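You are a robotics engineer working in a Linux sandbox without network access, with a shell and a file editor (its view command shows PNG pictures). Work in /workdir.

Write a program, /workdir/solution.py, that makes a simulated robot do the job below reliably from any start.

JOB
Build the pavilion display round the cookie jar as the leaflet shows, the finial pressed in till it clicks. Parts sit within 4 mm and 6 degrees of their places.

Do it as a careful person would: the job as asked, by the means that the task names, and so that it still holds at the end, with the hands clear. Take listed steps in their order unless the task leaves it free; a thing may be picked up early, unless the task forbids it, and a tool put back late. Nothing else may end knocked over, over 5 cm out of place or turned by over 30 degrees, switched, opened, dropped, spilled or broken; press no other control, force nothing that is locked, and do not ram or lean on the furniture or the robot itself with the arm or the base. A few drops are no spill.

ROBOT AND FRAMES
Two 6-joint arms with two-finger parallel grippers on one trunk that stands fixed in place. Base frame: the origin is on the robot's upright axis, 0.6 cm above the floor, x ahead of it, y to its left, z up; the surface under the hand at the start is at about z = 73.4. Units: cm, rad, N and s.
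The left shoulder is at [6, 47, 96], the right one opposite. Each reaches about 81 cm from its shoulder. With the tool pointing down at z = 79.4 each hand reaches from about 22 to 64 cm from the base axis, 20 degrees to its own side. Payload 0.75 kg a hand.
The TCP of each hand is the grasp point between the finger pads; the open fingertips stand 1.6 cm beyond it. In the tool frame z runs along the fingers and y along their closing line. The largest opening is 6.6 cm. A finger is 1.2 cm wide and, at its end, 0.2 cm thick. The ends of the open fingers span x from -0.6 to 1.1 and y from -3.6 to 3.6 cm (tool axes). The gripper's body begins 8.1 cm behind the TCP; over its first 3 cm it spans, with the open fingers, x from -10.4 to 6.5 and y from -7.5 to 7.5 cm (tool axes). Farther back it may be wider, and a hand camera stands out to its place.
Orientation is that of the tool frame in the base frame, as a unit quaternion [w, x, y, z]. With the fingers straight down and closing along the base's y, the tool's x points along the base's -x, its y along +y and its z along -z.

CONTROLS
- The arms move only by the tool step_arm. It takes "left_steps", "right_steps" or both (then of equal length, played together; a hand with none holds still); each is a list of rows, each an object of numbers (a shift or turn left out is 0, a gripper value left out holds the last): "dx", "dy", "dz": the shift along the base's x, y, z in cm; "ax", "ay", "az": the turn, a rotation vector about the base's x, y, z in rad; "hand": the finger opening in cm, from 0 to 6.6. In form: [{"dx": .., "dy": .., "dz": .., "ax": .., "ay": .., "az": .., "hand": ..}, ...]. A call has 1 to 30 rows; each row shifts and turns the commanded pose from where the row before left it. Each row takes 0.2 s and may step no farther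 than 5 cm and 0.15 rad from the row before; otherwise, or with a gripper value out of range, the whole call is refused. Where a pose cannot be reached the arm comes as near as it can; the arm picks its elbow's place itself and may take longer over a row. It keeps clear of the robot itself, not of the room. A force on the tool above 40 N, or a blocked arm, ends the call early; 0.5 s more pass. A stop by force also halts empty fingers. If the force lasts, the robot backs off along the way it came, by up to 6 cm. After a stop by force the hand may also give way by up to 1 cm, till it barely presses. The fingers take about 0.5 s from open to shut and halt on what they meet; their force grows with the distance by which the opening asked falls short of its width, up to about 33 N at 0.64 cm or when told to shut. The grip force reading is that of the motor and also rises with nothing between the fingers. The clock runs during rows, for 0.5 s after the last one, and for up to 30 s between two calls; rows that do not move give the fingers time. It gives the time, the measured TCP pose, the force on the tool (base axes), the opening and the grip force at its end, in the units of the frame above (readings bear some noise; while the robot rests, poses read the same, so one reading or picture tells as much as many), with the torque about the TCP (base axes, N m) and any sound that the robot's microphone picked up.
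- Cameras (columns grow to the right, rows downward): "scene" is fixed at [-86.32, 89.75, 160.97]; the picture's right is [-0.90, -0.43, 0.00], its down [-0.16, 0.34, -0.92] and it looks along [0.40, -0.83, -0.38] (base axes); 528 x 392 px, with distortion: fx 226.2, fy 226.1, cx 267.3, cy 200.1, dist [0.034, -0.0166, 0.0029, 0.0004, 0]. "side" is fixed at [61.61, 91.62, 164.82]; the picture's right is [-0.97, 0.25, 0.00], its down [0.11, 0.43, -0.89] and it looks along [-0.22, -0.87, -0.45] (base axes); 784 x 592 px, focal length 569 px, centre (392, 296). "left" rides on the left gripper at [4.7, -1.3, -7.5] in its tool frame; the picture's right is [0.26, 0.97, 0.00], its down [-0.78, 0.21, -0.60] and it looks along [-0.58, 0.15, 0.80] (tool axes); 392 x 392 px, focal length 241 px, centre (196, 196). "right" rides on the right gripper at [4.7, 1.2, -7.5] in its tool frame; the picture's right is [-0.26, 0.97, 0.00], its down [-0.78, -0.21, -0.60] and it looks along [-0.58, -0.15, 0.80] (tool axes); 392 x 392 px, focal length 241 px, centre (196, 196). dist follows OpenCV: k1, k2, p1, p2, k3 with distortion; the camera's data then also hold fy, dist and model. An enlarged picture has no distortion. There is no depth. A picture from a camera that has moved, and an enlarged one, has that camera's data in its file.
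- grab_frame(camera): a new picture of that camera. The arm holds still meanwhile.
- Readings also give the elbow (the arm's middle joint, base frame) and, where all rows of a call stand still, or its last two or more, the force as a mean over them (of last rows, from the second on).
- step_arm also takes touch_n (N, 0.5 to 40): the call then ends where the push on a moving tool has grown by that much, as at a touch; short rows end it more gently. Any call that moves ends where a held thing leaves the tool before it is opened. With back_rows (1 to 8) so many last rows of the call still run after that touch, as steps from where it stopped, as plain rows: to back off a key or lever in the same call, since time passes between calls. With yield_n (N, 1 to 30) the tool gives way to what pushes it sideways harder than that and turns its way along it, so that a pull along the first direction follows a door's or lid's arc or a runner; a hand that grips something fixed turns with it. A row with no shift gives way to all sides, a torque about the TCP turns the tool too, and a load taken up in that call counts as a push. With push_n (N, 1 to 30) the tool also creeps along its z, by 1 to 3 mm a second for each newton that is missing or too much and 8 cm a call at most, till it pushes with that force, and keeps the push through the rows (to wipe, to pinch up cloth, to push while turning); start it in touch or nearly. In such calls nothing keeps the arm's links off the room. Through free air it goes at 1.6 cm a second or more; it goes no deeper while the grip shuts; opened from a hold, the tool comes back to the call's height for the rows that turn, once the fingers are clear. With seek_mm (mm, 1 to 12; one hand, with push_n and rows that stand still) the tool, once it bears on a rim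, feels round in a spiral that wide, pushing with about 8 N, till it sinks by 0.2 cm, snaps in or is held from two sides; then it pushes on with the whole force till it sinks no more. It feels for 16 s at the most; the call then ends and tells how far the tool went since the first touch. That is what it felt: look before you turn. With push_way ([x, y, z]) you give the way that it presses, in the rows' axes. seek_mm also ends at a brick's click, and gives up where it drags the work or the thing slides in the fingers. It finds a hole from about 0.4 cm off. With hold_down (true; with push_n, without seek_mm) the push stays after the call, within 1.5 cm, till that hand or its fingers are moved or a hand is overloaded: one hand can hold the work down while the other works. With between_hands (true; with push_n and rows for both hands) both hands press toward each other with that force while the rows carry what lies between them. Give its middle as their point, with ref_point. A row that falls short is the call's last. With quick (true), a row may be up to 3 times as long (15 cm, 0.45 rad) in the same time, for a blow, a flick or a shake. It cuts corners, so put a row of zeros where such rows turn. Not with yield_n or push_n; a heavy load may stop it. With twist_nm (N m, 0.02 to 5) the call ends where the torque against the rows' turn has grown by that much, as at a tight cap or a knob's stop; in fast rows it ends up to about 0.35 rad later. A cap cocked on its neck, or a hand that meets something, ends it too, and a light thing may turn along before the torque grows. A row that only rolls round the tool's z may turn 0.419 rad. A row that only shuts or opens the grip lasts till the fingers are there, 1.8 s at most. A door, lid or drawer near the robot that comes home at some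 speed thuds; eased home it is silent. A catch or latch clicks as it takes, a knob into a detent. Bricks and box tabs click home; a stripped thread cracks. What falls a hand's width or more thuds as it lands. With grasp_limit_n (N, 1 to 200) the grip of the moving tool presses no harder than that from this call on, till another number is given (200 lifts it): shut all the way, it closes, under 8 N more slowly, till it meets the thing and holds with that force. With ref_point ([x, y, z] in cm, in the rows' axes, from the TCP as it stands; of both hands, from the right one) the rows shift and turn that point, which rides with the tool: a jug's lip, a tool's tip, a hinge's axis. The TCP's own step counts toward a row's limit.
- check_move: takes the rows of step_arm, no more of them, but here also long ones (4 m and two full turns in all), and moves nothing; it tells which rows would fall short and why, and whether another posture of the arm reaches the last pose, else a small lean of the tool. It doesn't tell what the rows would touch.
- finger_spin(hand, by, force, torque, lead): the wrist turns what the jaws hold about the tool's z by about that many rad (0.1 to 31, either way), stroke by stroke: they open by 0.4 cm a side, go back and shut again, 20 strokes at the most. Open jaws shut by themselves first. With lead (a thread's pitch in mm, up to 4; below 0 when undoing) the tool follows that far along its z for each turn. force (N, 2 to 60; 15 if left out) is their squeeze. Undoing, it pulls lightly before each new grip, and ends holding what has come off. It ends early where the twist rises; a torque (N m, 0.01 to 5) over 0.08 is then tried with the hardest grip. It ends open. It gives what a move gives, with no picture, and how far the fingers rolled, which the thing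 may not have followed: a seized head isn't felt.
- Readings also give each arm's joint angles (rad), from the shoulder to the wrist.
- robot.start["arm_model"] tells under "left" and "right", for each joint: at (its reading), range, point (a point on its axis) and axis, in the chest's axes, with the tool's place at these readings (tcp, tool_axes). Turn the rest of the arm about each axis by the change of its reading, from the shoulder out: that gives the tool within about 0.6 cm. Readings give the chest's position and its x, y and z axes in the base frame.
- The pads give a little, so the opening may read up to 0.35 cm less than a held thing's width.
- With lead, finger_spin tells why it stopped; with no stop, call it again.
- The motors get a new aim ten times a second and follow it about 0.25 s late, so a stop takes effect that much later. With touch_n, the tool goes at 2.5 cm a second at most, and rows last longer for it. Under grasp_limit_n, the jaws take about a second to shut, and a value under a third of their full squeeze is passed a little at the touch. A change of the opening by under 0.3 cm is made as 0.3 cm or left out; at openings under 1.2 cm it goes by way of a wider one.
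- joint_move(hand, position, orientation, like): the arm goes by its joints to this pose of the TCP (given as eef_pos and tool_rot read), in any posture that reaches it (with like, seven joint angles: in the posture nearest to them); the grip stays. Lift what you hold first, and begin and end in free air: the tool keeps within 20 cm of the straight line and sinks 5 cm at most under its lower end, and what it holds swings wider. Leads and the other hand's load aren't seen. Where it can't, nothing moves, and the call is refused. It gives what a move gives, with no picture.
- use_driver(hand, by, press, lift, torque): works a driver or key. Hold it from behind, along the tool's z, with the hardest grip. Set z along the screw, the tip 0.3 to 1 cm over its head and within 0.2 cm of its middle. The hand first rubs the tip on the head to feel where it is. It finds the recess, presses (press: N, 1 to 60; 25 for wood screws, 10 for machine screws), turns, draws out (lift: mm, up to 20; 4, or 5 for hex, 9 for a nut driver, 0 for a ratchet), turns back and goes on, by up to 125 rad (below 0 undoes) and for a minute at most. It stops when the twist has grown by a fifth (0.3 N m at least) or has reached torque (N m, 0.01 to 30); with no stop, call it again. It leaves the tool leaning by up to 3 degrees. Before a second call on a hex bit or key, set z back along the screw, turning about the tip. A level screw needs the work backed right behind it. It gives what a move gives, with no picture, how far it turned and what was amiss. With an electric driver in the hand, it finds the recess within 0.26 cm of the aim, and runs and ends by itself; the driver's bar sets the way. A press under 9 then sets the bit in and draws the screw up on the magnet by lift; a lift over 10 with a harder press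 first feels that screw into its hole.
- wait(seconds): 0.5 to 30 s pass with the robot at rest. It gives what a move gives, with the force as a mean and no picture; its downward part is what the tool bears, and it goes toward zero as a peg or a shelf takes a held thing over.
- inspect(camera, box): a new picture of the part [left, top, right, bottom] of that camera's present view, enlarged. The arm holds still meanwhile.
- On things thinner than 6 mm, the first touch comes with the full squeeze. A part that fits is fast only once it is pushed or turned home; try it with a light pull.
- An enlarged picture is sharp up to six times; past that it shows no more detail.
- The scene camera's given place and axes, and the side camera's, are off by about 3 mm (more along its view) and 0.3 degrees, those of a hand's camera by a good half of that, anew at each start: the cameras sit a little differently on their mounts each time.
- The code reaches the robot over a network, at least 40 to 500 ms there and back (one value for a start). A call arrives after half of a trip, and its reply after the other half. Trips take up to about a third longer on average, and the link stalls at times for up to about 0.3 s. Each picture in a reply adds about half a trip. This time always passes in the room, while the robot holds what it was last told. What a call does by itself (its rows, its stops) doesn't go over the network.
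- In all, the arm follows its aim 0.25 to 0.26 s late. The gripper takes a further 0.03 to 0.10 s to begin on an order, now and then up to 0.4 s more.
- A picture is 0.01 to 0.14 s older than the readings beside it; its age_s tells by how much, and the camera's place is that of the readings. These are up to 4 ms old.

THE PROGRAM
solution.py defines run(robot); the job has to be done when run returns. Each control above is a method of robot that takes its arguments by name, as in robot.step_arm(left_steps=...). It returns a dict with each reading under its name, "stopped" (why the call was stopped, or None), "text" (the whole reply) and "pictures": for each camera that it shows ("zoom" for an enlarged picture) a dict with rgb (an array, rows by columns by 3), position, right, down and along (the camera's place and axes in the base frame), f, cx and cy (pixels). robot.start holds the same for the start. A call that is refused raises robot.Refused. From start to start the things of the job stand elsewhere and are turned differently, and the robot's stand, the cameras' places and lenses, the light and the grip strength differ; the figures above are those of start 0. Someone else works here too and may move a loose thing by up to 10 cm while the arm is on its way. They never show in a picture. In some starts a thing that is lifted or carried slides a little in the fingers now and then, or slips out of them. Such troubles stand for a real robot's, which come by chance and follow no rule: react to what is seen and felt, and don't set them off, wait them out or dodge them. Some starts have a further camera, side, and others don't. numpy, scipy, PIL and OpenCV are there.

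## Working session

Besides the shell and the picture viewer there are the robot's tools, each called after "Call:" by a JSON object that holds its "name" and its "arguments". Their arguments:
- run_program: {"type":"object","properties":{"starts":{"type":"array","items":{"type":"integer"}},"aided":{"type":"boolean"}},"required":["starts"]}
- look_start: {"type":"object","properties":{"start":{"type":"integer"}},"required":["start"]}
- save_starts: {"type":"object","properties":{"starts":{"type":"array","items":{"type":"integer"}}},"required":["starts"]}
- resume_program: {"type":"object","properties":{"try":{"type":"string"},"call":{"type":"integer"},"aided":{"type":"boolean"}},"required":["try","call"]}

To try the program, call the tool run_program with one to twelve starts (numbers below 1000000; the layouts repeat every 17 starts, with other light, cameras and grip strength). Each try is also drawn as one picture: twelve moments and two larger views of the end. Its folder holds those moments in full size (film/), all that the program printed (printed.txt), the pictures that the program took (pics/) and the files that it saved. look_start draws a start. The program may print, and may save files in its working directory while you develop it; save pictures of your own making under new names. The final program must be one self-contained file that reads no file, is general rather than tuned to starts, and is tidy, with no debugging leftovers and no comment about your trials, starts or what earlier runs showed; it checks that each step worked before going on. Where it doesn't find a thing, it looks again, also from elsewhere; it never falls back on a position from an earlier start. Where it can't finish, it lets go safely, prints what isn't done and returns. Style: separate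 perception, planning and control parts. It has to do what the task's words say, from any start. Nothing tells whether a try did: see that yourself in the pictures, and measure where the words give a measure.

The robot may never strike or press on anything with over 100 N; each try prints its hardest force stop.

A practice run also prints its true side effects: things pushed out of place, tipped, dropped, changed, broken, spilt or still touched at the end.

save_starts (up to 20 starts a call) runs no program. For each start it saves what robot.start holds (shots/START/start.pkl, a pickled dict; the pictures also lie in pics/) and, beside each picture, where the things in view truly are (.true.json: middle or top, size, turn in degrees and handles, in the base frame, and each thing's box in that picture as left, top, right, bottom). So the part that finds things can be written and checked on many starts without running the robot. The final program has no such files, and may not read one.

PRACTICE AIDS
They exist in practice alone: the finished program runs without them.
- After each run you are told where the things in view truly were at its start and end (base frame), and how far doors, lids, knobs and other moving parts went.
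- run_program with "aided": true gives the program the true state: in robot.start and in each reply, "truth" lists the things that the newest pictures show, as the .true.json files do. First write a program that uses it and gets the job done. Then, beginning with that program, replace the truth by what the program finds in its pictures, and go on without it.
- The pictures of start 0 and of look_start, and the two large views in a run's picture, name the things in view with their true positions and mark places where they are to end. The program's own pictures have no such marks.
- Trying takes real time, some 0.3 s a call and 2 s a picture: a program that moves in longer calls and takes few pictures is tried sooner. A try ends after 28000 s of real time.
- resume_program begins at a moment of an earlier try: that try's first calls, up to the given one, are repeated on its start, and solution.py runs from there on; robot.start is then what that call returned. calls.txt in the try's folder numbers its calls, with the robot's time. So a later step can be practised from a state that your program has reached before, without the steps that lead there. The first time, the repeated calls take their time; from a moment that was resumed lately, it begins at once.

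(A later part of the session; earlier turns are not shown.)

```bash
cd /workdir; cat src/55_moves.py src/57_seats.py
```

```text
# =============================================================================
# Planning: which hand takes which part how, and where it puts it
# =============================================================================

# grasp: the tool in the part's frame. width: of the part there. place: where the part goes, in the
# frame of base. cost: of this move and of all that must follow it.
Move = namedtuple("Move", "cost hand part grasp width opening base place")
# The shut fingertips come down on a part at the pose tool, in the part's frame, and draw it along.
Stroke = namedtuple("Stroke", "hand part tool shift")

RELAY_COST, OPENING_SPARE, HOVER = 3.0, 2.2, 3.0


def standoff(kind):
    """How far back along the tool the fingers are well clear of a part."""
    return 9.5 if kind is POST else 5.0


def grasps(kind, T):
    """Poses of the tool in the frame of a part that lies at T, with their widths and costs."""
    up, found = T[2, :3], []
    floor = (kind.corners @ up).min() + 0.27
    for rank, grip in enumerate(kind.grips):
        for y, lean in itertools.product(grip.lines, 0.15 * np.arange(-8, 9)):
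            if abs(y @ up) < 0.4 and abs(lean) <= grip.lean:
                z = rot(y * lean) @ unit((up @ y) * y - up)
                tip = grip.point + grip.depth * z
                tip -= z * beyond(floor + 0.5 * abs(np.sin(lean)), tip @ up) / np.cos(lean)
                found.append((pose(tip, np.c_[np.cross(y, z), y, z]) @ pose(-FINGERTIP), grip.width, 0.8 * (rank > 0)))
    return [np.array(column) for column in zip(*found)]


def tool_costs(hand, tools):
    lean = angle_between(tools[..., :3, 2], -UP)
    return np.where(lean < 1.65, strain(hand, backward(hand.shoulder, tools)) + 1.2 * lean ** 2, np.inf)


def crowding(world, hand, part, place, grasp, width):
    """The cost of the gripper's nearness to things while it is round a part at a place."""
    tool, opening = place @ grasp, min(width + OPENING_SPARE, WIDEST)
    q = backward(hand.shoulder, np.array([tool, withdrawn(tool, 2.5), withdrawn(tool, standoff(part.kind)),
                                          shifted(tool, (part.kind.lead + 3) * UP)]))
    if np.isinf(strain(hand, q)).any():
        return np.inf
    at, near, off, _ = (arm_bodies(hand.shoulder, joints, opening) for joints in q)
    room = Room(-np.inf, world.things([part]))
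    gap = min(room.gap(at + near, 1.2), room.gap(off, 1.5) - 0.3)
    if gap < 0.25 or Room(world.level, [(part.kind, place)]).gap(at) < 0.15:
        return np.inf
    return 3 * (1.2 - gap) ** 2


def footprints(world, skip):
    return cKDTree(np.vstack([part.skin[:, :2] for part in world.parts if part.known and part not in skip]))


def extent(world):
    """The edges, each (outward normal, offset), of the stretch of table that the known things stand on."""
    points = np.vstack([part.skin for part in world.riders(world.table)])
    return ConvexHull(points[points[:, 2] < world.level + 1, :2]).equations


def free_places(world, part, bounds):
    """Poses on the table, within the bounds, where a part could lie as it lies now; and their costs."""
    kind = part.kind
    lying_now = kind.resting(part.world, world.level)
    lying_now = shifted(lying_now, -apply(lying_now, kind.middle) * (1, 1, 0))

    def within(points):
        return (points[..., :2] @ bounds[:, :2].T + bounds[:, 2] < -0.5).all(-1)

    tries = grid(np.arange(22, 70, 3), np.arange(-81, 60, 3), [0], around(16))
    tries = tries[within(tries)]
    places = pose(tries[:, :3], rot_z(tries[:, 3])) @ lying_now
    outline = (places[:, None] @ pose(np.vstack([some(kind.corners, 16), some(kind.skin, 16)])))[..., :2, 3]
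    space = footprints(world, [part]).query(outline, distance_upper_bound=4)[0].min(1)
    keep = (space > 1.8) & within(outline).all(1)
    return places[keep], 0.4 * beyond(4, space[keep])


class Journey:
    """The cheapest way to bring a part to one of some goals, setting it down up to twice on the way.

    Its table holds a cost for each hand, place and grasp. Places that look alike share a station.
    Crowding is slow to work out, so it is added only for entries that the cheapest way uses.
    A whim above zero varies the choice of grasp, for when the usual one has failed.
    """

    def __init__(self, world, part, base, goals, bounds, whim=0):
        self.world, self.part, kind = world, part, part.kind
        self.grasps, self.widths, extra = grasps(kind, part.world)
        extra = extra + min(whim, 3) * np.random.default_rng(whim).random(len(extra))
        alike = kind.turns[part.world[2, :3] @ kind.turns[:, :3, :3] @ part.world[2, :3] > 0.98]
        stations = [(None, part.world @ alike, 0), (base, goals, 0)]
        stations += [(rack, rack.world @ seat @ kind.turns, 1)
                     for rack, seat in world.empty_seats(kind) if rack is world.holder]
        if part.parent is world.table:
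            stations += [(world.table, [T], cost) for T, cost in zip(*free_places(world, part, bounds))]
        self.bases, places, costs = zip(*stations)
        self.places = np.concatenate(places)
        self.station = np.repeat(np.arange(len(places)), [len(p) for p in places])
        self.table = np.array([tool_costs(hand, self.places[:, None] @ self.grasps) for hand in world.hands])
        self.table += np.array(costs)[self.station, None] + np.where(self.station == 1, 1.5, 0.5)[:, None] * extra

    def first_move(self):
        checked = set()
        for _ in range(500):
            cost, entries = self._cheapest()
            if np.isinf(cost):
                break
            if checked.issuperset(entries):
                return self._move(cost, *entries[:2])
            for hand, place, grasp in set(entries) - checked:
                self.table[hand, place, grasp] += crowding(self.world, self.world.hands[hand], self.part,
                                                           self.places[place], self.grasps[grasp], self.widths[grasp])
            checked.update(entries)
        return None

    def _cheapest(self):
        """The least cost, and the table's entries for each picking up and setting down."""
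        firsts = np.flatnonzero(np.diff(self.station, prepend=-1))
        onward, legs = np.where(self.station == 1, 0, np.inf), []
        for _ in range(3):
            setting = self.table + onward[:, None]
            picking = self.table + setting.min(1, keepdims=True)
            legs.append((picking, setting))
            onward = RELAY_COST + np.minimum.reduceat(picking.min((0, 2)), firsts)
            onward = np.r_[np.inf, 0, onward[2:]][self.station]
        station, entries = 0, []
        while station != 1 and legs:
            picking, setting = legs.pop()
            here = picking[:, self.station == station]
            hand, place, grasp = np.unravel_index(np.argmin(here), here.shape)
            entries += [(hand, firsts[station] + place, grasp), (hand, np.argmin(setting[hand, :, grasp]), grasp)]
            cost = here.min() if len(entries) == 2 else cost
            station = self.station[entries[-1][1]]
        return cost, entries

    def _move(self, cost, picking, setting):
        (hand, start, grasp), (_, end, _) = picking, setting
        turn, base = inverse(self.part.world) @ self.places[start], self.bases[self.station[end]]
        return Move(cost, self.world.hands[hand], self.part, turn @ self.grasps[grasp], self.widths[grasp],
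                    min(self.widths[grasp] + OPENING_SPARE, WIDEST),
                    base, inverse(base.world) @ self.places[end] @ inverse(turn))


def next_move(world, parts, seat, bounds, whim):
    """The first move of the best way to bring any of these parts to a seat on the plinth."""
    goals = world.plinth.world @ seat @ parts[0].kind.turns
    moves = [Journey(world, part, world.plinth, goals, bounds, whim).first_move() for part in parts]
    return min(filter(None, moves), key=lambda move: move.cost, default=None)


def best_stroke(world, part, options):
    """The best stroke among options, each (hand, where the fingertips bear, shift, cost); or None."""
    strokes, costs = [], []
    for (hand, tip, shift, cost), lean, askew in itertools.product(options, (0.3, 0.5, 0.7, 0.8, 0.9), (-0.4, 0, 0.4)):
        tool = pose(tip, rot_z(heading(tip - hand.shoulder) + askew) @ rot_y(np.pi - lean)) @ pose(-FINGERTIP - 0.5 * X)
        strokes.append(Stroke(hand, part, tool, shift))
        costs.append(cost + tool_costs(hand, np.array([tool, shifted(tool, shift)])).max() + abs(askew))
    room = Room(world.level, world.things([part]))

    def surcharge(k):
        hand, _, tool, shift = strokes[k]
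        gap = min(room.gap(arm_bodies(hand.shoulder, q, 0)) for q in straight(hand, backward(hand.shoulder, tool), shift))
        return 0 if gap > 0.6 else np.inf

    best = cheapest(costs, surcharge, 60)
    return None if best is None else strokes[best]._replace(tool=inverse(part.world) @ strokes[best].tool)


def beam_stroke(world, part):
    """A stroke on a far beam's back edge that draws it, or one end of it, toward an arm."""
    others, options = footprints(world, [part]), []
    for hand, share, length in itertools.product(world.hands, (-0.55, 0, 0.55), (5, 8)):
        tip = apply(part.world, share * part.kind.high[0] * X)
        inward = unit((hand.shoulder - tip) * (1, 1, 0))
        side = np.cross(UP, part.world[:3, 0])
        side *= np.sign(side @ inward)
        shift = length * unit(side + inward)
        moved = 1 + 0.4 * np.sign(share) * (2.5 * part.kind.skin[:, :1] / part.kind.high[0] - np.sign(share))
        swept = np.vstack([part.skin + t * moved * shift for t in (0.3, 0.65, 1)])
        cost = 2 * beyond(1.5, others.query(swept[:, :2])[0].min()) + (share == 0) - 0.3 * length
        options.append((hand, tip - 1.4 * side + 0.5 * UP, shift, cost))
    return best_stroke(world, part, options)


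def fetching_stroke(world, parts):
    """A stroke that draws one of these parts, which no hand can take, nearer; or None."""
    strokes = (beam_stroke(world, part) for part in parts if part.kind in (LONG_BEAM, SHORT_BEAM))
    return next(filter(None, strokes), None)


def site_costs(world, sites):
    """For poses of the plinth, the cost of reaching the most awkward of its seats."""
    worst = np.zeros(len(sites))
    for kind, seats in STEPS:
        tools, _, extra = grasps(kind, kind.rests[0] if kind is FINIAL else pose())
        for seat in seats:
            places = sites[:, None, None] @ seat @ kind.turns[:, None] @ tools
            worst = np.maximum(worst, np.min([tool_costs(hand, places) + extra for hand in world.hands], (0, 2, 3)))
    return worst


def better_site(world):
    """A shift that brings the plinth's seats within easy reach, and the things in its way."""
    plinth, easy = world.plinth, 3.0
    if site_costs(world, plinth.world[None])[0] < easy + 1:
        return np.zeros(3), []
    shifts = grid(np.arange(-18, 1, 2), np.arange(-18, 19, 2), [0])
    costs = 2 * beyond(site_costs(world, shifted(plinth.world, shifts)), easy - 1) + 0.15 * norm(shifts)

    def in_the_way(shift):
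        swept = sweep(plinth, shift)
        return [part for part in world.riders(world.table) if part is not plinth and swept.gap(part.skin, 1) < 0.8]

    best = cheapest(costs, lambda k: sum(2 if part.kind.grips else np.inf for part in in_the_way(shifts[k])), 200)
    return (np.zeros(3), []) if best is None or not shifts[best].any() else (shifts[best], in_the_way(shifts[best]))


def sweep(part, shift):
    corners = apply(part.world, part.kind.corners)
    return Shape([Solid(np.vstack([corners, corners + shift]))], spacing=3)


def plinth_stroke(world, shift):
    """A stroke from within the plinth's recess."""
    tip = apply(world.plinth.world, 2.2 * UP) + 0.8 * unit(shift)
    return best_stroke(world, world.plinth, [(hand, tip, shift, 0) for hand in world.hands])


def clearing_move(world, part, shift, bounds):
    """A move that takes a part out of the way of the plinth's shift."""
    swept = sweep(world.plinth, shift)
    goals = [T for T in free_places(world, part, bounds)[0] if swept.gap(apply(T, some(part.kind.skin, 60)), 6) > 5]
    return Journey(world, part, world.table, np.array(goals), bounds).first_move() if goals else None


def far_first(world, seats):
    places = (world.plinth.world @ seats)[:, :3, 3]
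    return seats[np.argsort(-np.min([norm(places - hand.shoulder) for hand in world.hands], 0))]


def seated(world, part):
    return part.parent is world.plinth and part.seat is not None


def filled(world, seat):
    return any(seated(world, part) and norm((part.seat - seat)[:3, 3]) < 0.5 for part in world.parts)


def bearers(world, move):
    return [part for part in world.riders(move.base) if seated(world, part) and part.kind is BEARERS.get(move.part.kind)]


def destination(world, move):
    """Where a move's part goes, given how far the parts that take it are off their own seats."""
    T, under = move.base.world @ move.place, bearers(world, move)
    if not under:
        return T
    mates = apply(T, move.part.kind.mates)
    takers = [min(under, key=lambda part: norm(part.middle - mate)) for mate in mates]
    offs = np.array([apply(part.world @ inverse(move.base.world @ part.seat), mate) - mate
                     for part, mate in zip(takers, mates)])
    arms = mates - mates.mean(0)
    return twisted(T, np.r_[offs.mean(0), np.cross(arms, offs).sum(0) * UP / max((arms ** 2).sum(), 1)])


def misfit(world, move):
    """How far each mate of a move's part is from its place."""
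    return apply(move.part.world, move.part.kind.mates) - apply(destination(world, move), move.part.kind.mates)


def fits(world, move):
    """Whether a move's part lies at its destination."""
    T = destination(world, move)
    off = twist_to(T, move.part.kind.nearest_copy(move.part.world, T))
    return norm(off[:3]) < 0.35 and norm(off[3:]) < 0.08


def holding(world, move, height):
    """The pose of the tool that holds a move's part at a height over its destination."""
    return shifted(destination(world, move), height * UP) @ inverse(move.part.local)


def entry_depth(world, move):
    return 0 if move.base is world.table else move.part.kind.lead


def hover_heights(world, move):
    """Heights over its seat at which a part clears all on the base, and the seat alone."""
    kind = move.part.kind
    above_all = world.shape_of(move.base).high[2] + 1 - apply(move.place, kind.corners)[:, 2].min()
    heights = np.arange(kind.lead + HOVER, max(above_all, kind.lead + HOVER) + 0.5)
    reachable = in_range(move.hand, move.hand.posture(np.array([holding(world, move, h) for h in heights])))
    return max(heights[reachable], default=heights[0]), heights[0]


def scene_of(world, move):
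    """Points round a move's part, its destination and what takes it there."""
    kind, T = move.part.kind, destination(world, move)
    near = np.vstack([part.skin for part in bearers(world, move) or [move.base]])
    near = near[cKDTree(apply(T, kind.mates)).query(near)[0] < 7]
    return np.vstack([apply(move.part.world, kind.corners), apply(T, kind.corners), near])


def watching_postures(world, move):
    """Yields postures for the free arm from which it sees a move's part go in, the best first."""
    hand, kind, T = move.hand, move.part.kind, destination(world, move)
    tool = T @ inverse(move.part.local)
    postures = hand.posture(np.array([tool, hand.tool.world, withdrawn(tool, standoff(kind))]))
    busy = [body for q in postures if np.isfinite(q).all() for body in arm_bodies(hand.shoulder, q, move.opening)]
    points = apply(T, np.vstack([some(kind.skin, 24), np.repeat(kind.mates + kind.lead * UP, 12 // len(kind.mates), 0)]))
    for distance, elevation in ((28, 0.35), (36, 0.55), (45, 0.75)):
        posture = viewpoint(world, world.other(hand), points, distance, elevation, 4, busy,
                            [move.part, *bearers(world, move)], heading(tool[:3, 1]) if kind is FINIAL else None)
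        if posture is not None:
            yield posture


# Stretches of the table that each hand looks over: a spot, and how steeply the camera looks down on it.
BEATS = {"right": [((42, -30), 1.35), ((42, -58), 1.35), ((86, -52), 0.75), ((84, -28), 0.75),
                   ((62, -40), 1.35), ((62, -14), 1.35), ((38, -5), 1.35)],
         "left": [((45, -15), 1.0), ((40, 5), 1.35), ((62, 8), 1.35), ((62, 28), 1.35), ((38, 28), 1.35)]}


def lookout(world, hand, spot, elevation=1.35):
    """A posture, above all that may stand on the table, from which a hand's camera sees a spot on it; or None."""
    busy = arm_bodies(world.other(hand).shoulder, PARKED, WIDEST)
    return viewpoint(world, hand, np.r_[spot[:2], world.level + 1][None], 45, elevation, TALLEST, busy)


def search_spots(world, part):
    """Spots on the table at which to look for a lost thing, the likeliest first, each with the nearer hand."""
    spots = grid(np.arange(-72, 40, 22), (28, 50, 72), [0])[:, [1, 0, 2]]
    if part.hint is not None:
        hint = part.hint * (1, 1, 0)
        spots = [hint, *(hint + 12 * rot_z(around(4)) @ X), *spots[np.argsort(norm(spots - hint))]]
    return [(min(world.hands, key=lambda hand: norm(spot - hand.shoulder)), spot) for spot in spots]
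```

```bash
cd /workdir; cat src/60_control.py src/65_handling.py
```

```text
# =============================================================================
# Control: moving one arm
# =============================================================================


class Setback(Exception):
    """A step did not work, and may be tried anew."""


class Arm:
    """Drives one arm, against the friction in its joints, to where the world believes it should be."""

    # How far a joint's command must lead its reading, at least, to move it up or down its range.
    # To raise the arm, the shoulder needs more lead for each centimetre of reach: its droop.
    LEAD_UP = np.radians([0.1, -0.4, 0.15, 0.12, 0.12, 0.12])
    LEAD_DOWN = np.radians([-0.1, 0.15, -0.5, -0.12, -0.12, -0.12])
    DROOPS = np.radians([0.03, 0.07])
    GREATEST_LEAD = np.radians([0.8, 4.5, 2.2, 1.3, 1.3, 1.3])
    AT_REST = 0.0012
    ROW_SHIFT, ROW_TURN = 4.0, 0.13

    def __init__(self, robot, world, hand):
        self.robot, self.world, self.hand = robot, world, hand
        self.signs = np.array([-1, 1, 1, -1, 1, -1]) if hand.name == "left" else np.ones(6)
        self.clicked, self.adrift, self.droop = False, True, self.DROOPS.mean()
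        self._read(robot.start)
        self.command = hand.readings

    @property
    def _reach(self):
        return norm((withdrawn(self.hand.world, HAND_LENGTH / 2)[:3, 3] - self.hand.shoulder)[:2])

    @property
    def _lead_down(self):
        return self.LEAD_DOWN - (0, self.droop * self._reach, 0, 0, 0, 0)

    def _read(self, reply):
        name = self.hand.name
        self.world.move(self.hand, np.delete(reply[name + "_joint angles"], 2) * self.signs)
        self.hand.opening = reply[name + "_width"]
        self.force = np.array(reply[name + "_contact_force"])
        self.clicked |= any(sound in reply["text"] for sound in ("click", "snap"))

    def _call(self, control, **arguments):
        try:
            reply = control(**arguments)
        except self.robot.Refused as refusal:
            raise Setback(f"the {self.hand.name} arm refused a move") from refusal
        self._read(reply)
        return reply

    def anchor(self):
        """Sets the command anew, so that it is known exactly. Only for use in free air."""
        q = self.hand.readings + (self.LEAD_UP + self._lead_down) / 2
        T = forward(self.hand.shoulder, q)
        self._call(self.robot.joint_move, hand=self.hand.name, position=T[:3, 3].tolist(),
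                   orientation=np.roll(Rotation.from_matrix(T[:3, :3]).as_quat(), 1).tolist(),
                   like=np.insert(q * self.signs, 2, 0).tolist())
        self.command, self.adrift = q, False

    def _send(self, commands, opening=None, **options):
        """Plays one row for each of the joint commands."""
        poses = [forward(self.hand.shoulder, q) for q in [self.command, *commands]]
        rows = [dict(zip(("dx", "dy", "dz", "ax", "ay", "az"), twist_to(A, B).tolist()))
                for A, B in zip(poses, poses[1:])]
        if opening is not None:
            rows[0]["hand"] = float(np.clip(opening, 0, WIDEST))
        reply = self._call(self.robot.step_arm, **{self.hand.name + "_steps": rows}, **options)
        if reply["stopped"] or "out of reach" in reply["text"]:
            self.command, self.adrift = self.hand.readings, True
            raise Setback(f"the {self.hand.name} arm stopped short")
        self.command = commands[-1]

    def grip(self, opening):
        if abs(opening - self.hand.opening) > 0.3:
            self._send([self.command] * 2, opening)

    def release(self, opening):
        self.relax()
        self.grip(opening)

    def relax(self):
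        """Stops pressing on whatever the tool bears on."""
        readings = self.hand.readings
        self._ramp(readings + np.clip(self.command - readings, self._lead_down, self.LEAD_UP))

    def _ramp(self, *commands):
        """Plays rows that lead through each of these joint commands."""
        self._send(np.vstack([np.linspace(a, b, 2 + int(np.abs(b - a).max() / 0.03))[1:]
                              for a, b in zip((self.command, *commands), commands)]))

    def follow(self, path, pace=1.0, **options):
        """Moves along a dense path of joints, easing in and out."""
        path = np.array(path) - self.hand.offsets
        path += np.linspace(1, 0, len(path))[:, None] * (self.command - path[0])
        poses = [forward(self.hand.shoulder, q) for q in path]
        steps = np.array([twist_to(A, B) for A, B in zip(poses, poses[1:])])
        rows = np.r_[0, np.cumsum(np.max([norm(steps[:, :3]) / self.ROW_SHIFT, norm(steps[:, 3:]) / self.ROW_TURN,
                                          np.abs(np.diff(path, axis=0)).max(1) / self.ROW_TURN], axis=0))] / pace
        for share in np.array_split(np.linspace(0, rows[-1], 1000), int(rows[-1] / 25) + 1):
            speed = np.convolve(np.ones(int(np.ptp(share)) + 1), np.ones(3))
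            marks = share[0] + np.ptp(share) * np.cumsum(np.r_[speed, 0]) / speed.sum()
            self._send(np.transpose([np.interp(marks, rows, joint) for joint in path.T]), **options)
        self.adrift |= (np.abs(self.command - self.hand.readings) > self.GREATEST_LEAD).any()

    def step_to(self, target):
        """One short move toward a pose of the tool."""
        hand = self.hand
        error = hand.posture(target) - hand.joints
        if not np.abs(error).max() < 0.6:
            raise Setback(f"the {hand.name} arm cannot reach")
        lead, lift = self.command - hand.readings, hand.readings[1]
        lead = np.where(error > self.AT_REST, np.maximum(lead, self.LEAD_UP), lead)
        lead = np.where(error < -self.AT_REST, np.minimum(lead, self._lead_down), lead)
        self._ramp(hand.readings + lead, hand.readings + lead + error)
        if hand.readings[1] < lift - 3 * self.AT_REST:
            droop = np.clip((hand.readings[1] - self.command[1]) / self._reach, *self.DROOPS)
            self.droop += 0.25 * (droop - self.droop)

    def settle(self, target, points, play):
        """Steps till points that ride on the tool are, sideways, within the play of their places at target."""
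        for _ in range(8):
            off = apply(self.hand.tool.world, points) - apply(target, points)
            if norm(off[:, :2]).max() < play and np.abs(off[:, 2]).max() < 0.3:
                return True
            self.step_to(target)
        return False

    def glide(self, target, step, push=7.0, till_click=False):
        """Moves straight to a pose in short steps, unless something pushes back harder than push.

        It gives the distance that is left.
        """
        start = self.hand.tool.world
        left = length = norm((target - start)[:3, 3])
        way = unit((target - start)[:3, 3])
        friction = 5 + 8 * norm(way[:2])
        for _ in range(int(length / step + push / 3) + 8):
            if left < 0.1 + 0.1 * step or till_click and self.clicked:
                break
            self.step_to(twisted(target, twist_to(target, start) * beyond(left, step) / length))
            before, left = left, (target - self.hand.tool.world)[:3, 3] @ way
            if -self.force @ way > friction + push and before - left < 0.6 * min(before, step):
                self.relax()
                break
        return left


# =============================================================================
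# Control: looking about, and picking up, setting down and drawing along the parts
# =============================================================================


class Handler:
    """Carries out planned moves and strokes with both arms, and checks each by sight and touch."""

    JUST_GRIPPED = spread((0.2, 0.06, 0.2), 0.04)

    def __init__(self, robot, world):
        self.world, self.vision = world, Vision(robot, world)
        self.arms = {hand: Arm(robot, world, hand) for hand in world.hands}

    # ---- Getting about

    def travel(self, hand, goal):
        """Takes a hand to a posture, if there is a clear route; tells whether there was."""
        arm, path = self.arms[hand], route(self.world, hand, goal) if in_range(hand, goal, 0.8) else None
        if path is not None:
            arm.follow(path, 0.6 if self.world.held_by(hand) else 1.0)
            if arm.adrift:
                arm.anchor()
        return path is not None

    def park(self, hand):
        """Draws an arm back; the other one makes way if it has to."""
        return (np.abs(PARKED - hand.joints).max() < 0.1 or self.travel(hand, PARKED)
                or self.travel(self.world.other(hand), PARKED) and self.travel(hand, PARKED))

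    def reach(self, hand, goal):
        """Takes a hand to a posture, with the other arm out of its way."""
        self.park(self.world.other(hand))
        if not self.travel(hand, goal):
            raise Setback(f"the {hand.name} arm has no clear way")

    def recover(self):
        """Notes what has left the fingers, and frees an arm that was stopped."""
        for hand, arm in self.arms.items():
            with suppress(Setback):
                if arm.adrift:
                    arm.follow(straight(hand, hand.joints, 5 * UP), 0.3)
            with suppress(Setback):
                if arm.adrift:
                    arm.anchor()
            if self.world.held_by(hand) and hand.opening < 0.35:
                self.world.lose(self.world.held_by(hand))

    # ---- Looking

    def wake(self):
        """Raises both arms from where they start, and parks them."""
        for hand, arm in self.arms.items():
            arm.anchor()
            arm.follow(straight(hand, hand.joints, max(self.world.level + TALLEST + 4 - hand.world[2, 3], 1) * UP))
        for hand, arm in self.arms.items():
            arm.follow(np.linspace(hand.joints, PARKED, 30))

    def look(self, hand, spot, elevation=1.35):
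        """Looks at a spot on the table from high up, if the hand can."""
        posture = lookout(self.world, hand, spot, elevation)
        if posture is not None:
            self.reach(hand, posture)
            self.arms[hand].grip(WIDEST)
            self.vision.review(self.vision.shoot(hand))

    def survey(self):
        for hand in self.world.hands[::-1]:
            for spot, elevation in BEATS[hand.name]:
                self.look(hand, spot, elevation)

    def search(self, part):
        """Looks from one place after another till a lost thing is found."""
        for hand, spot in search_spots(self.world, part):
            if not part.known:
                self.look(hand, spot)

    def confirm(self, hand, part):
        """Makes sure that a part ahead of a hand is still where the hand is going."""
        before = part.world
        seen = self.vision.review(self.vision.shoot(hand))
        change = twist_to(before, part.world)
        missed = [link for link in part.chain() if isinstance(link, Part) and link not in seen]
        if part in missed:
            self.world.lose(missed[-1])
        if part in missed or norm(change[:3]) > 2 or norm(change[3:]) > 0.3:
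            raise Setback(f"the {part.kind.name} is not where it was")

    def post_watcher(self, move):
        """Brings the free hand's camera to where it sees a move's end from the side; None if it cannot."""
        watcher = self.world.other(move.hand)
        for posture in watching_postures(self.world, move):
            self.arms[watcher].grip(WIDEST)
            if self.travel(watcher, posture):
                self.vision.review(self.vision.shoot(watcher))
                return watcher
        return None

    def pictures(self, move, watcher):
        pictures = [self.vision.shoot(move.hand)]
        if watcher:
            pictures.insert(0, self.vision.zoom(watcher, scene_of(self.world, move), 1))
        return pictures

    def measure(self, move, watcher):
        """Looks at a held part and at its seat, with its own hand's camera and the watcher's."""
        seen = self.vision.watch(move.part, move.base, self.pictures(move, watcher))
        if move.part not in seen:
            raise Setback(f"the {move.part.kind.name} does not show in the fingers")
        if watcher and len(seen) == 1:
            self.world.lose(move.base)
            raise Setback(f"the {move.base.kind.name} is not where it was")

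    # ---- Moving parts

    def carry(self, move):
        """Makes a move. A part that cannot be set down as planned is put back."""
        part = move.part
        back = last = move._replace(base=part.parent, place=part.local)
        self.take(move)
        for leg in (move, move, back, back):
            try:
                self.lift(last)
                last = leg
                self.lay_down(leg) if leg.base is self.world.table else self.seat(leg)
                return
            except Setback:
                self.recover()
                if part.parent is not move.hand.tool:
                    raise
        self.abandon(move)
        raise Setback(f"the {part.kind.name} could not be set down properly")

    def take(self, move):
        """Brings the fingers round a part and shuts them."""
        hand, part, arm, kind = move.hand, move.part, self.arms[move.hand], move.part.kind

        def tool(back):
            return withdrawn(part.world @ move.grasp, back)

        self.reach(hand, hand.posture(tool(standoff(kind))))
        arm.grip(move.opening)
        for back in (standoff(kind) - 2, 0):
            self.confirm(hand, part)
            arm.settle(tool((tool(0) - hand.tool.world)[:3, 3] @ tool(0)[:3, 2]), [FINGERTIP], 0.3)
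            if arm.glide(tool(back), 0.9) > 0.45:
                raise Setback(f"the fingers met something on the way to the {kind.name}")
        arm.settle(tool(0), [FINGERTIP], 0.15)
        arm.grip(0)
        if abs(hand.opening - move.width) > 0.5:
            arm.grip(move.opening)
            raise Setback(f"the fingers missed the {kind.name}")
        slip = twist_to(pose(), inverse(hand.tool.world) @ tool(0)) * (1, 0, 1, 0, 1, 0)
        self.world.put(part, hand.tool, hand.tool.world @ twisted(pose(), slip) @ inverse(move.grasp), self.JUST_GRIPPED)
        arm.clicked = False

    def lift(self, move):
        """Raises a held part clear of a move's end, if it is there."""
        off = misfit(self.world, move)
        if norm(off[:, :2]).min() < 3:
            rise = beyond(entry_depth(self.world, move) + 1.3, off[:, 2].min())
            self.arms[move.hand].glide(shifted(move.hand.tool.world, rise * UP), 0.7, 15)

    def lay_down(self, move):
        world, hand, part, arm = self.world, move.hand, move.part, self.arms[move.hand]
        self.vision.watch(part, None, self.pictures(move, None))
        self.reach(hand, hand.posture(holding(world, move, HOVER)))
        self.vision.watch(part, None, self.pictures(move, None))
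        arm.glide(holding(world, move, 0.6), 0.9)
        if not self.lower(move):
            raise Setback(f"something lies under the {part.kind.name}")
        arm.release(move.opening)
        world.put_on_table(part, part.kind.resting(part.world, world.level), 0.3, 0.1)
        arm.glide(withdrawn(hand.tool.world, standoff(part.kind)), 1.7, 15)
        self.confirm(hand, part)

    def seat(self, move):
        """Brings a held part over its seat, first above all that stands there, and works it in."""
        world, hand, part = self.world, move.hand, move.part
        high, low = hover_heights(world, move)
        self.vision.watch(part, None, self.pictures(move, None))
        self.reach(hand, hand.posture(holding(world, move, high)))
        before = move.base.world
        watcher = self.post_watcher(move)
        if not move.base.known or norm(twist_to(before, move.base.world) * (1, 1, 1, 8, 8, 8)) > 3:
            raise Setback(f"the {move.base.kind.name} is not where it was")
        self.arms[hand].glide(holding(world, move, low), 2.5)
        for _ in range(5):
            self.measure(move, watcher)
            if self.insert(move, watcher):
                return self.let_go(move, watcher)
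            self.lift(move)
        raise Setback(f"the {part.kind.name} would not go in")

    def insert(self, move, watcher):
        """Lines a held part up just over its seat, starts it in, and takes it home if it has entered."""
        world, arm, part, kind = self.world, self.arms[move.hand], move.part, move.part.kind
        height = max(misfit(world, move)[:, 2].mean(), kind.lead + 1)
        arm.settle(holding(world, move, height), apply(part.local, kind.mates), 0.4)
        arm.glide(holding(world, move, kind.lead + 0.6), 1.2)
        self.measure(move, watcher)
        arm.settle(holding(world, move, kind.lead + 0.35), apply(part.local, kind.mates), kind.play)
        arm.glide(holding(world, move, kind.lead - 0.45), 0.3, 4)
        self.measure(move, watcher)
        off = misfit(world, move)
        if norm(off[:, :2]).max() > 0.4 or off[:, 2].max() > kind.lead - 0.15:
            return False
        if kind is FINIAL:
            arm.glide(holding(world, move, -1.2), 0.25, 29, till_click=True)
            return arm.clicked
        return self.lower(move)

    def lower(self, move):
        """Lowers a held part till it bears; tells whether that is at its place."""
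        self.arms[move.hand].glide(holding(self.world, move, -0.25), 0.5, 4)
        return misfit(self.world, move)[:, 2].mean() < 0.35

    def let_go(self, move, watcher):
        """Opens the fingers, draws them back, and checks that the part sits in its seat."""
        world, hand, part, arm = self.world, move.hand, move.part, self.arms[move.hand]
        arm.release(move.opening)
        world.put(part, move.base, destination(world, move), Vision.UNSETTLED)
        clicked = part.kind is FINIAL and arm.clicked
        part.seat = move.place if clicked else None
        arm.glide(withdrawn(hand.tool.world, standoff(part.kind)), 1.7, 15)
        pictures = self.pictures(move, watcher)
        self.vision.watch(None, move.base, pictures)
        verdicts = [self.vision.track(part, picture) for picture in pictures]
        if not clicked and (False in verdicts or True not in verdicts):
            world.lose(part)
            raise Setback(f"the {part.kind.name} does not show where it was put")
        if not clicked and not fits(world, move):
            raise Setback(f"the {part.kind.name} is not home")
        world.put(part, move.base, destination(world, move), World.IN_SEAT)
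        part.seat = move.place
        for picture in pictures:
            self.vision.track(part, picture)

    def abandon(self, move):
        """Lowers a held part onto whatever is below it, and lets go."""
        hand, arm = move.hand, self.arms[move.hand]
        with suppress(Setback):
            arm.glide(shifted(hand.tool.world, (self.world.level - move.part.skin[:, 2].min()) * UP), 0.5, 4)
        self.world.lose(move.part)
        arm.release(move.opening)
        arm.glide(withdrawn(hand.tool.world, standoff(move.part.kind)), 1.7, 15)

    def draw(self, stroke):
        """Bears on a part with the shut fingertips and draws it along the table."""
        hand, part, arm = stroke.hand, stroke.part, self.arms[stroke.hand]
        self.reach(hand, hand.posture(shifted(part.world @ stroke.tool, 4 * UP)))
        self.confirm(hand, part)
        arm.grip(0)
        tool = part.world @ stroke.tool
        arm.settle(shifted(tool, 3 * UP), [FINGERTIP], 0.2)
        arm.glide(shifted(tool, -0.3 * UP), 0.5, 4)
        part.local = shifted(part.local, stroke.shift)
        self.world.lose(part)
        arm.adrift = True
        arm.follow(straight(hand, hand.joints, stroke.shift), 0.1, push_n=4, push_way=[0, 0, -1])
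        self.recover()
```

```bash
cd /workdir; cat src/70_job.py src/40_vision.py
```

```text
# =============================================================================
# The job
# =============================================================================


class Builder:
    """Works through the leaflet, one seat at a time."""

    MOVES_PER_STEP, SETBACKS_PER_STEP = 16, 7

    def __init__(self, robot):
        self.world = new_world(robot.start)
        self.handler = Handler(robot, self.world)
        self.bounds, self.missing, self.setbacks = None, set(), 0

    def build(self):
        self.persist(self.take_stock)
        self.persist(self.site_plinth)
        for kind, seats in STEPS:
            for seat in far_first(self.world, seats):
                self.persist(self.fill, kind, seat)

    def persist(self, step, *arguments):
        """Repeats a step till it says that it is done."""
        self.setbacks = 0
        for _ in range(self.MOVES_PER_STEP):
            try:
                if step(*arguments):
                    return
            except Setback:
                self.handler.recover()
                self.setbacks += 1
                if self.setbacks == self.SETBACKS_PER_STEP:
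                    raise
        raise Setback("a step made no headway")

    def find_lost(self, needed):
        """Searches for the lost things; for one that was not found before, only if its kind is needed."""
        for part in self.world.parts:
            if part.parent is None and (part not in self.missing or part.kind in needed):
                self.handler.search(part)
        self.missing = set(self.world.riders(None))
        if not self.world.plinth.known:
            raise Setback("the plinth cannot be found")

    def take_stock(self):
        self.handler.wake()
        self.handler.survey()
        self.find_lost([PLINTH])
        self.bounds = extent(self.world)
        return True

    def site_plinth(self):
        """Makes one move toward having the plinth within reach; tells whether no more is to be done."""
        self.find_lost([PLINTH])
        shift, in_the_way = better_site(self.world)
        if in_the_way:
            action = clearing_move(self.world, in_the_way[0], shift, self.bounds)
        else:
            action = plinth_stroke(self.world, shift) if shift.any() else None
        if action:
            self.perform(action)
        return action is None

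    def fill(self, kind, seat):
        """Makes one move toward filling a seat; tells whether it is filled."""
        world = self.world
        if not filled(world, seat):
            self.find_lost([PLINTH, kind, HOLDER] if kind is POST else [PLINTH, kind])
            parts = [part for part in world.of_kind(kind) if part.known and not seated(world, part)]
            if not parts:
                raise Setback(f"no {kind.name} can be found")
            action = next_move(world, parts, seat, self.bounds, self.setbacks) or fetching_stroke(world, parts)
            if action is None:
                raise Setback(f"no {kind.name} can be brought to its seat")
            self.perform(action)
        return filled(world, seat)

    def perform(self, action):
        (self.handler.carry if isinstance(action, Move) else self.handler.draw)(action)

    def stand_back(self):
        for hand in self.world.hands:
            try:
                self.handler.park(hand)
            except Setback:
                self.handler.recover()

    def undone(self):
        return [kind.name for kind, seats in STEPS for seat in seats if not filled(self.world, seat)]


def run(robot):
    builder = Builder(robot)
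    try:
        builder.build()
        print("The pavilion is built, and the finial has clicked in.")
    except Setback as setback:
        print(f"Stopped, because {setback}. Not in place: {', '.join(builder.undone())}.")
    builder.stand_back()
# =============================================================================
# Perception: finding and following the things with the hands' cameras
# =============================================================================

TABLE_HEIGHT = 74.0


def tool_pose(reply, name):
    return pose(reply[name + "_eef_pos"], Rotation.from_quat(np.roll(reply[name + "_tool_rot"], -1)).as_matrix())


def camera_pose(data):
    u, _, v = np.linalg.svd(np.c_[data["right"], data["down"], data["along"]])
    return pose(data["position"], u @ v)


def new_world(start):
    hands = [Hand(name, np.add(start["arm_model"][name]["point"][1], start["chest position"]).round(1),
                  inverse(tool_pose(start, name)) @ camera_pose(start["pictures"][name]))
             for name in ("left", "right")]
    return World(hands, TABLE_HEIGHT)


def some(rows, count):
    return rows[np.random.default_rng(0).permutation(len(rows))[:count]]


def share_shown(picture, shape, T, others):
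    points = apply(T, some(shape.skin, 150))
    points = points[picture.contains(picture.project(points), 5)]
    return (~hidden_by(others, points - 0.6 * unit(points), EYE, 0.05)).sum() / 150


class Spotter:
    """Guesses from colours where a thing lies on the table, outside the known bodies."""

    CELL, UNSEEN, FARTHEST = 4, 0.45, 62

    def __init__(self, picture, kind, shape, level, bodies):
        self.picture, self.kind, self.shape, self.level = picture, kind, shape, level
        self.camera = picture.hand.camera.world
        columns, rows = picture.size // self.CELL
        cells = (grid(range(rows), range(columns))[:, ::-1] + 0.5) * self.CELL
        covered = hidden_by(bodies, 200 * picture.rays(cells), EYE, 0.1).reshape(rows, columns)
        covered = cv2.resize(covered.astype(np.uint8), tuple(picture.size), interpolation=cv2.INTER_NEAREST)
        rgb = cv2.GaussianBlur(picture.rgb, (0, 0), 0.8)
        self.maps = {material: np.pad(np.where(covered, self.UNSEEN, cv2.blur(likeness(rgb, material), (3, 3))),
                                      1, constant_values=self.UNSEEN)
                     for material in set(shape.materials) - {""}}

    def guesses(self):
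        """Lists of poses, each list about one spot, the likeliest first."""
        spots = []
        for _, T in sorted((guess for rest in self.kind.rests for guess in self._lying_as(rest)), key=lambda g: -g[0]):
            middle = apply(T, self.shape.middle)
            if not any(norm(middle - spot) < 0.5 * self.shape.radius for spot, _ in spots):
                spots.append((middle, []))
            poses = min(spots, key=lambda spot: norm(middle - spot[0]))[1]
            poses += [T, pose(middle, rot_z(np.pi)) @ shifted(T, -middle)]
        return [poses for _, poses in spots[:3]]

    def _lying_as(self, rest):
        """Yields the best few scores and poses for one way of lying."""
        shape, rng = self.shape, np.random.default_rng(0)
        shown = ~shape.hides(shape.skin, apply(inverse(rest), 300 * UP), -0.02) & (shape.materials != "")
        shown = some(np.flatnonzero(shown), 80)
        points, materials = apply(rest, shape.skin[shown]), shape.materials[shown]
        colour = max(sorted(set(materials)), key=list(materials).count)
        anchor = points[materials == colour].mean(0)
        points = 0.95 * (points - anchor)
        seeds = some(np.argwhere(self.maps[colour] > 0.6)[:, ::-1] - 1, 2000)
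        rays = self.picture.rays(seeds) @ self.camera[:3, :3].T
        rays *= (self.level + anchor[2] - self.camera[2, 3]) / np.minimum(rays[:, 2:], -1e-3)
        places = self.camera[:3, 3] + rays[norm(rays) < self.FARTHEST + shape.radius / 2][:300]
        tries = np.c_[np.repeat(places, 36, 0), np.tile(around(36), len(places))]
        if self.kind is LEAFLET:
            tries = tries[np.sin(heading(tries - self.camera[:, 3]) - tries[:, 3]) > 0.88]
        scores = self._score(tries, points, materials)
        for _ in range(3):
            if scores.max(initial=0) < 0.5:
                return
            best = tries[np.argmax(scores)]
            for reach in (0.12, 0.06, 0.03, 0.02):
                near = best + reach * rng.standard_normal((200, 4)) * (shape.radius, shape.radius, 0, 1)
                worth = self._score(near, points, materials)
                best = near[np.argsort(-worth)[:8]].mean(0)
            scores[norm((tries - best)[:, :2]) < 0.6 * shape.radius] = 0
            if worth.max() > 0.53:
                yield worth.max(), pose(best[:3], rot_z(best[3])) @ shifted(rest, -anchor)

    def _score(self, tries, points, materials):
        spots = points @ rot_z(-tries[:, 3]) + tries[:, None, :3]
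        pixels = self.picture.project(apply(inverse(self.camera), spots))
        u, v = np.moveaxis(np.clip(np.rint(pixels) + 1, 0, self.picture.size + 1).astype(int), -1, 0)
        return sum(self.maps[m][v[:, materials == m], u[:, materials == m]].sum(1) for m in set(materials)) / len(points)


class Vision:
    """Takes pictures, and brings the world up to date with them."""

    SEARCH = spread(0.04, 0.004)
    NUDGED = spread((0.8, 0.8, 0), (0, 0, 0.1))
    SLID = spread((0.6, 0.2, 0.6), (0.04, 0.12, 0.04))
    UNSETTLED = spread(0.2, 0.03)

    def __init__(self, robot, world):
        self.robot, self.world = robot, world
        self.samples = {hand: [] for hand in world.hands}
        self.gains, self.mounted = {}, set()

    def shoot(self, hand):
        data = self.robot.grab_frame(camera=hand.name)["pictures"][hand.name]
        if len(self.samples[hand]) < 6:
            self.samples[hand].append(data["rgb"][::4, ::4].reshape(-1, 3))
            self.gains[hand] = balance(np.vstack(self.samples[hand]))
        self.world.loosen(hand.tool, World.READING_ERROR)
        return Picture(data, hand, self.gains[hand])

    def zoom(self, hand, points, border):
        """An enlarged picture of these points and a border round them, or a plain one if they fill the view."""
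        whole = Picture(self.robot.start["pictures"][hand.name], hand, 1)
        pixels = np.clip(whole.project(apply(inverse(hand.camera.world), points)), 0, whole.size)
        border *= whole.f / norm(points.mean(0) - hand.camera.world[:3, 3])
        side = max(np.ptp(pixels, axis=0).max() + 2 * border, whole.size[0] / 5)
        if side > 0.8 * whole.size.min():
            return self.shoot(hand)
        corner = np.clip((pixels.min(0) + pixels.max(0) - side) / 2, 0, whole.size - side).astype(int)
        reply = self.robot.inspect(camera=hand.name, box=np.r_[corner, corner + int(side)].tolist())
        self.world.loosen(hand.tool, World.READING_ERROR)
        return Picture(reply["pictures"]["zoom"], hand, self.gains[hand])

    def bodies(self, picture, skip=()):
        """The known things and the arms, in the frame of a picture's camera."""
        world, back = self.world, inverse(picture.hand.camera.world)
        bodies = world.things(skip) + picture.hand.bodies()[4:] + world.other(picture.hand).bodies()
        return [(shape, back @ T) for shape, T in bodies]

    def find_fingers(self, picture):
        """Learns from the fingers' outline how the camera sits on its mount."""
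        hand = picture.hand
        start, _, cov = self.world.seen_from(hand.tool, hand.camera)
        fingers = Shape(finger(-1, hand.opening) + finger(1, hand.opening), spacing=5)
        fit = Fit(picture, fingers, start, cov + self.SEARCH, [])
        if fit.support > 0.75:
            self.world.learn(hand.tool, hand.camera, fit)
            self.mounted.add(hand)

    def track(self, part, picture):
        """Fits a part near where it is believed to be: True if there, False if gone, None if unclear."""
        world, camera = self.world, picture.hand.camera
        start, J, cov = world.seen_from(part, camera)
        shape, others = world.shape_of(part), self.bodies(picture, [part, *world.riders(part)])
        shown = share_shown(picture, shape, start, others)
        if not shown:
            return None
        fit = Fit(picture, shape, start, 2 * cov + self.SEARCH, others)
        if fit.support < 0.7 and fit.sought >= 20 and not isinstance(part.parent, Part):
            own, slack = J[:, world.rows[part]], self.NUDGED if part.parent is world.table else self.SLID
            wider = Fit(picture, shape, start, cov + self.SEARCH + own @ slack @ own.T, others)
            if wider.support > 0.8 and wider.sought > 0.7 * fit.sought:
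                world.loosen(part, slack)
                fit = wider
        if fit.support >= 0.6:
            world.learn(part, camera, fit)
            return True
        return False if fit.support < 0.45 and fit.sought >= 20 and shown > 0.6 else None

    def watch(self, load, base, pictures):
        """Follows a held part, if any, and a base with all in its seats, if any; gives those that were seen."""
        things = []
        if base:
            self.world.loosen(base, self.NUDGED / 100)
            things += [base, *(part for part in self.world.riders(base) if part.seat is not None)]
        if load:
            self.world.loosen(load, self.SLID / 16)
            things.append(load)
        return {thing for picture in pictures for thing in things if self.track(thing, picture)}

    def spot(self, part, picture):
        """Looks for a lost part in the seats near its hint, then on the table; tells whether it was found."""
        world, shape, others = self.world, self.world.shape_of(part), self.bodies(picture)
        for base, seat in world.empty_seats(part.kind):
            if part.hint is not None and norm(apply(base.world @ seat, shape.middle) - part.hint) < 8:
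                world.put(part, base, base.world @ seat, self.UNSETTLED)
                start, _, cov = world.seen_from(part, picture.hand.camera)
                fit = Fit(picture, shape, start, cov + self.SEARCH, others)
                if fit.support > 0.85 and fit.sought > 30:
                    world.learn(part, picture.hand.camera, fit)
                    return True
        for guesses in Spotter(picture, part.kind, shape, world.level, others).guesses():
            if shape.radius > 3 and self._best_fit(part, guesses, picture, others).support < 0.55:
                continue
            closeup = self.zoom(picture.hand, np.vstack([apply(T, shape.corners) for T in guesses]), 2)
            fit = self._best_fit(part, guesses, closeup, others)
            if fit.support > 0.72:
                back = inverse(picture.hand.camera.world)
                shown = min(share_shown(closeup, shape, T, others) for T in [fit.pose, *(back @ guesses[:2])])
                if shown > {LEAFLET: 0.3, FINIAL: 0.6}.get(part.kind, 0.85):
                    world.learn(part, picture.hand.camera, fit)
                    return True
                world.lose(part)
        part.parent = None
        return False

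    def _best_fit(self, part, guesses, picture, others):
        """Puts a part at the guess that fits best, and gives that fit."""
        world, shape, fits = self.world, self.world.shape_of(part), []
        for T in guesses:
            world.put_on_table(part, T, 10, 0.1)
            start, _, cov = world.seen_from(part, picture.hand.camera)
            ray = unit(start[:3, 3])
            sideways = block_diag(np.eye(3) - np.outer(ray, ray), np.zeros((3, 3))) / (0.2 + 0.05 * shape.radius) ** 2
            fits.append(Fit(picture, shape, start, inverse(inverse(cov) + sideways) + self.SEARCH, others))
        fit, T = max(zip(fits, guesses), key=lambda pair: pair[0].merit)
        world.put_on_table(part, T, 10, 1)
        return fit

    def review(self, picture):
        """Checks every thing that the picture should show, and looks for lost ones; gives those that it shows."""
        if picture.hand not in self.mounted:
            self.find_fingers(picture)
        seen = set()
        for part in self.world.parts:
            there = self.track(part, picture) if part.known else None
            if there:
                seen.add(part)
            elif there is False and part.parent is self.world.table:
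                self.world.lose(part)
        for part in self.world.parts:
            if part.parent is None and self.spot(part, picture):
                seen.add(part)
        return seen
```

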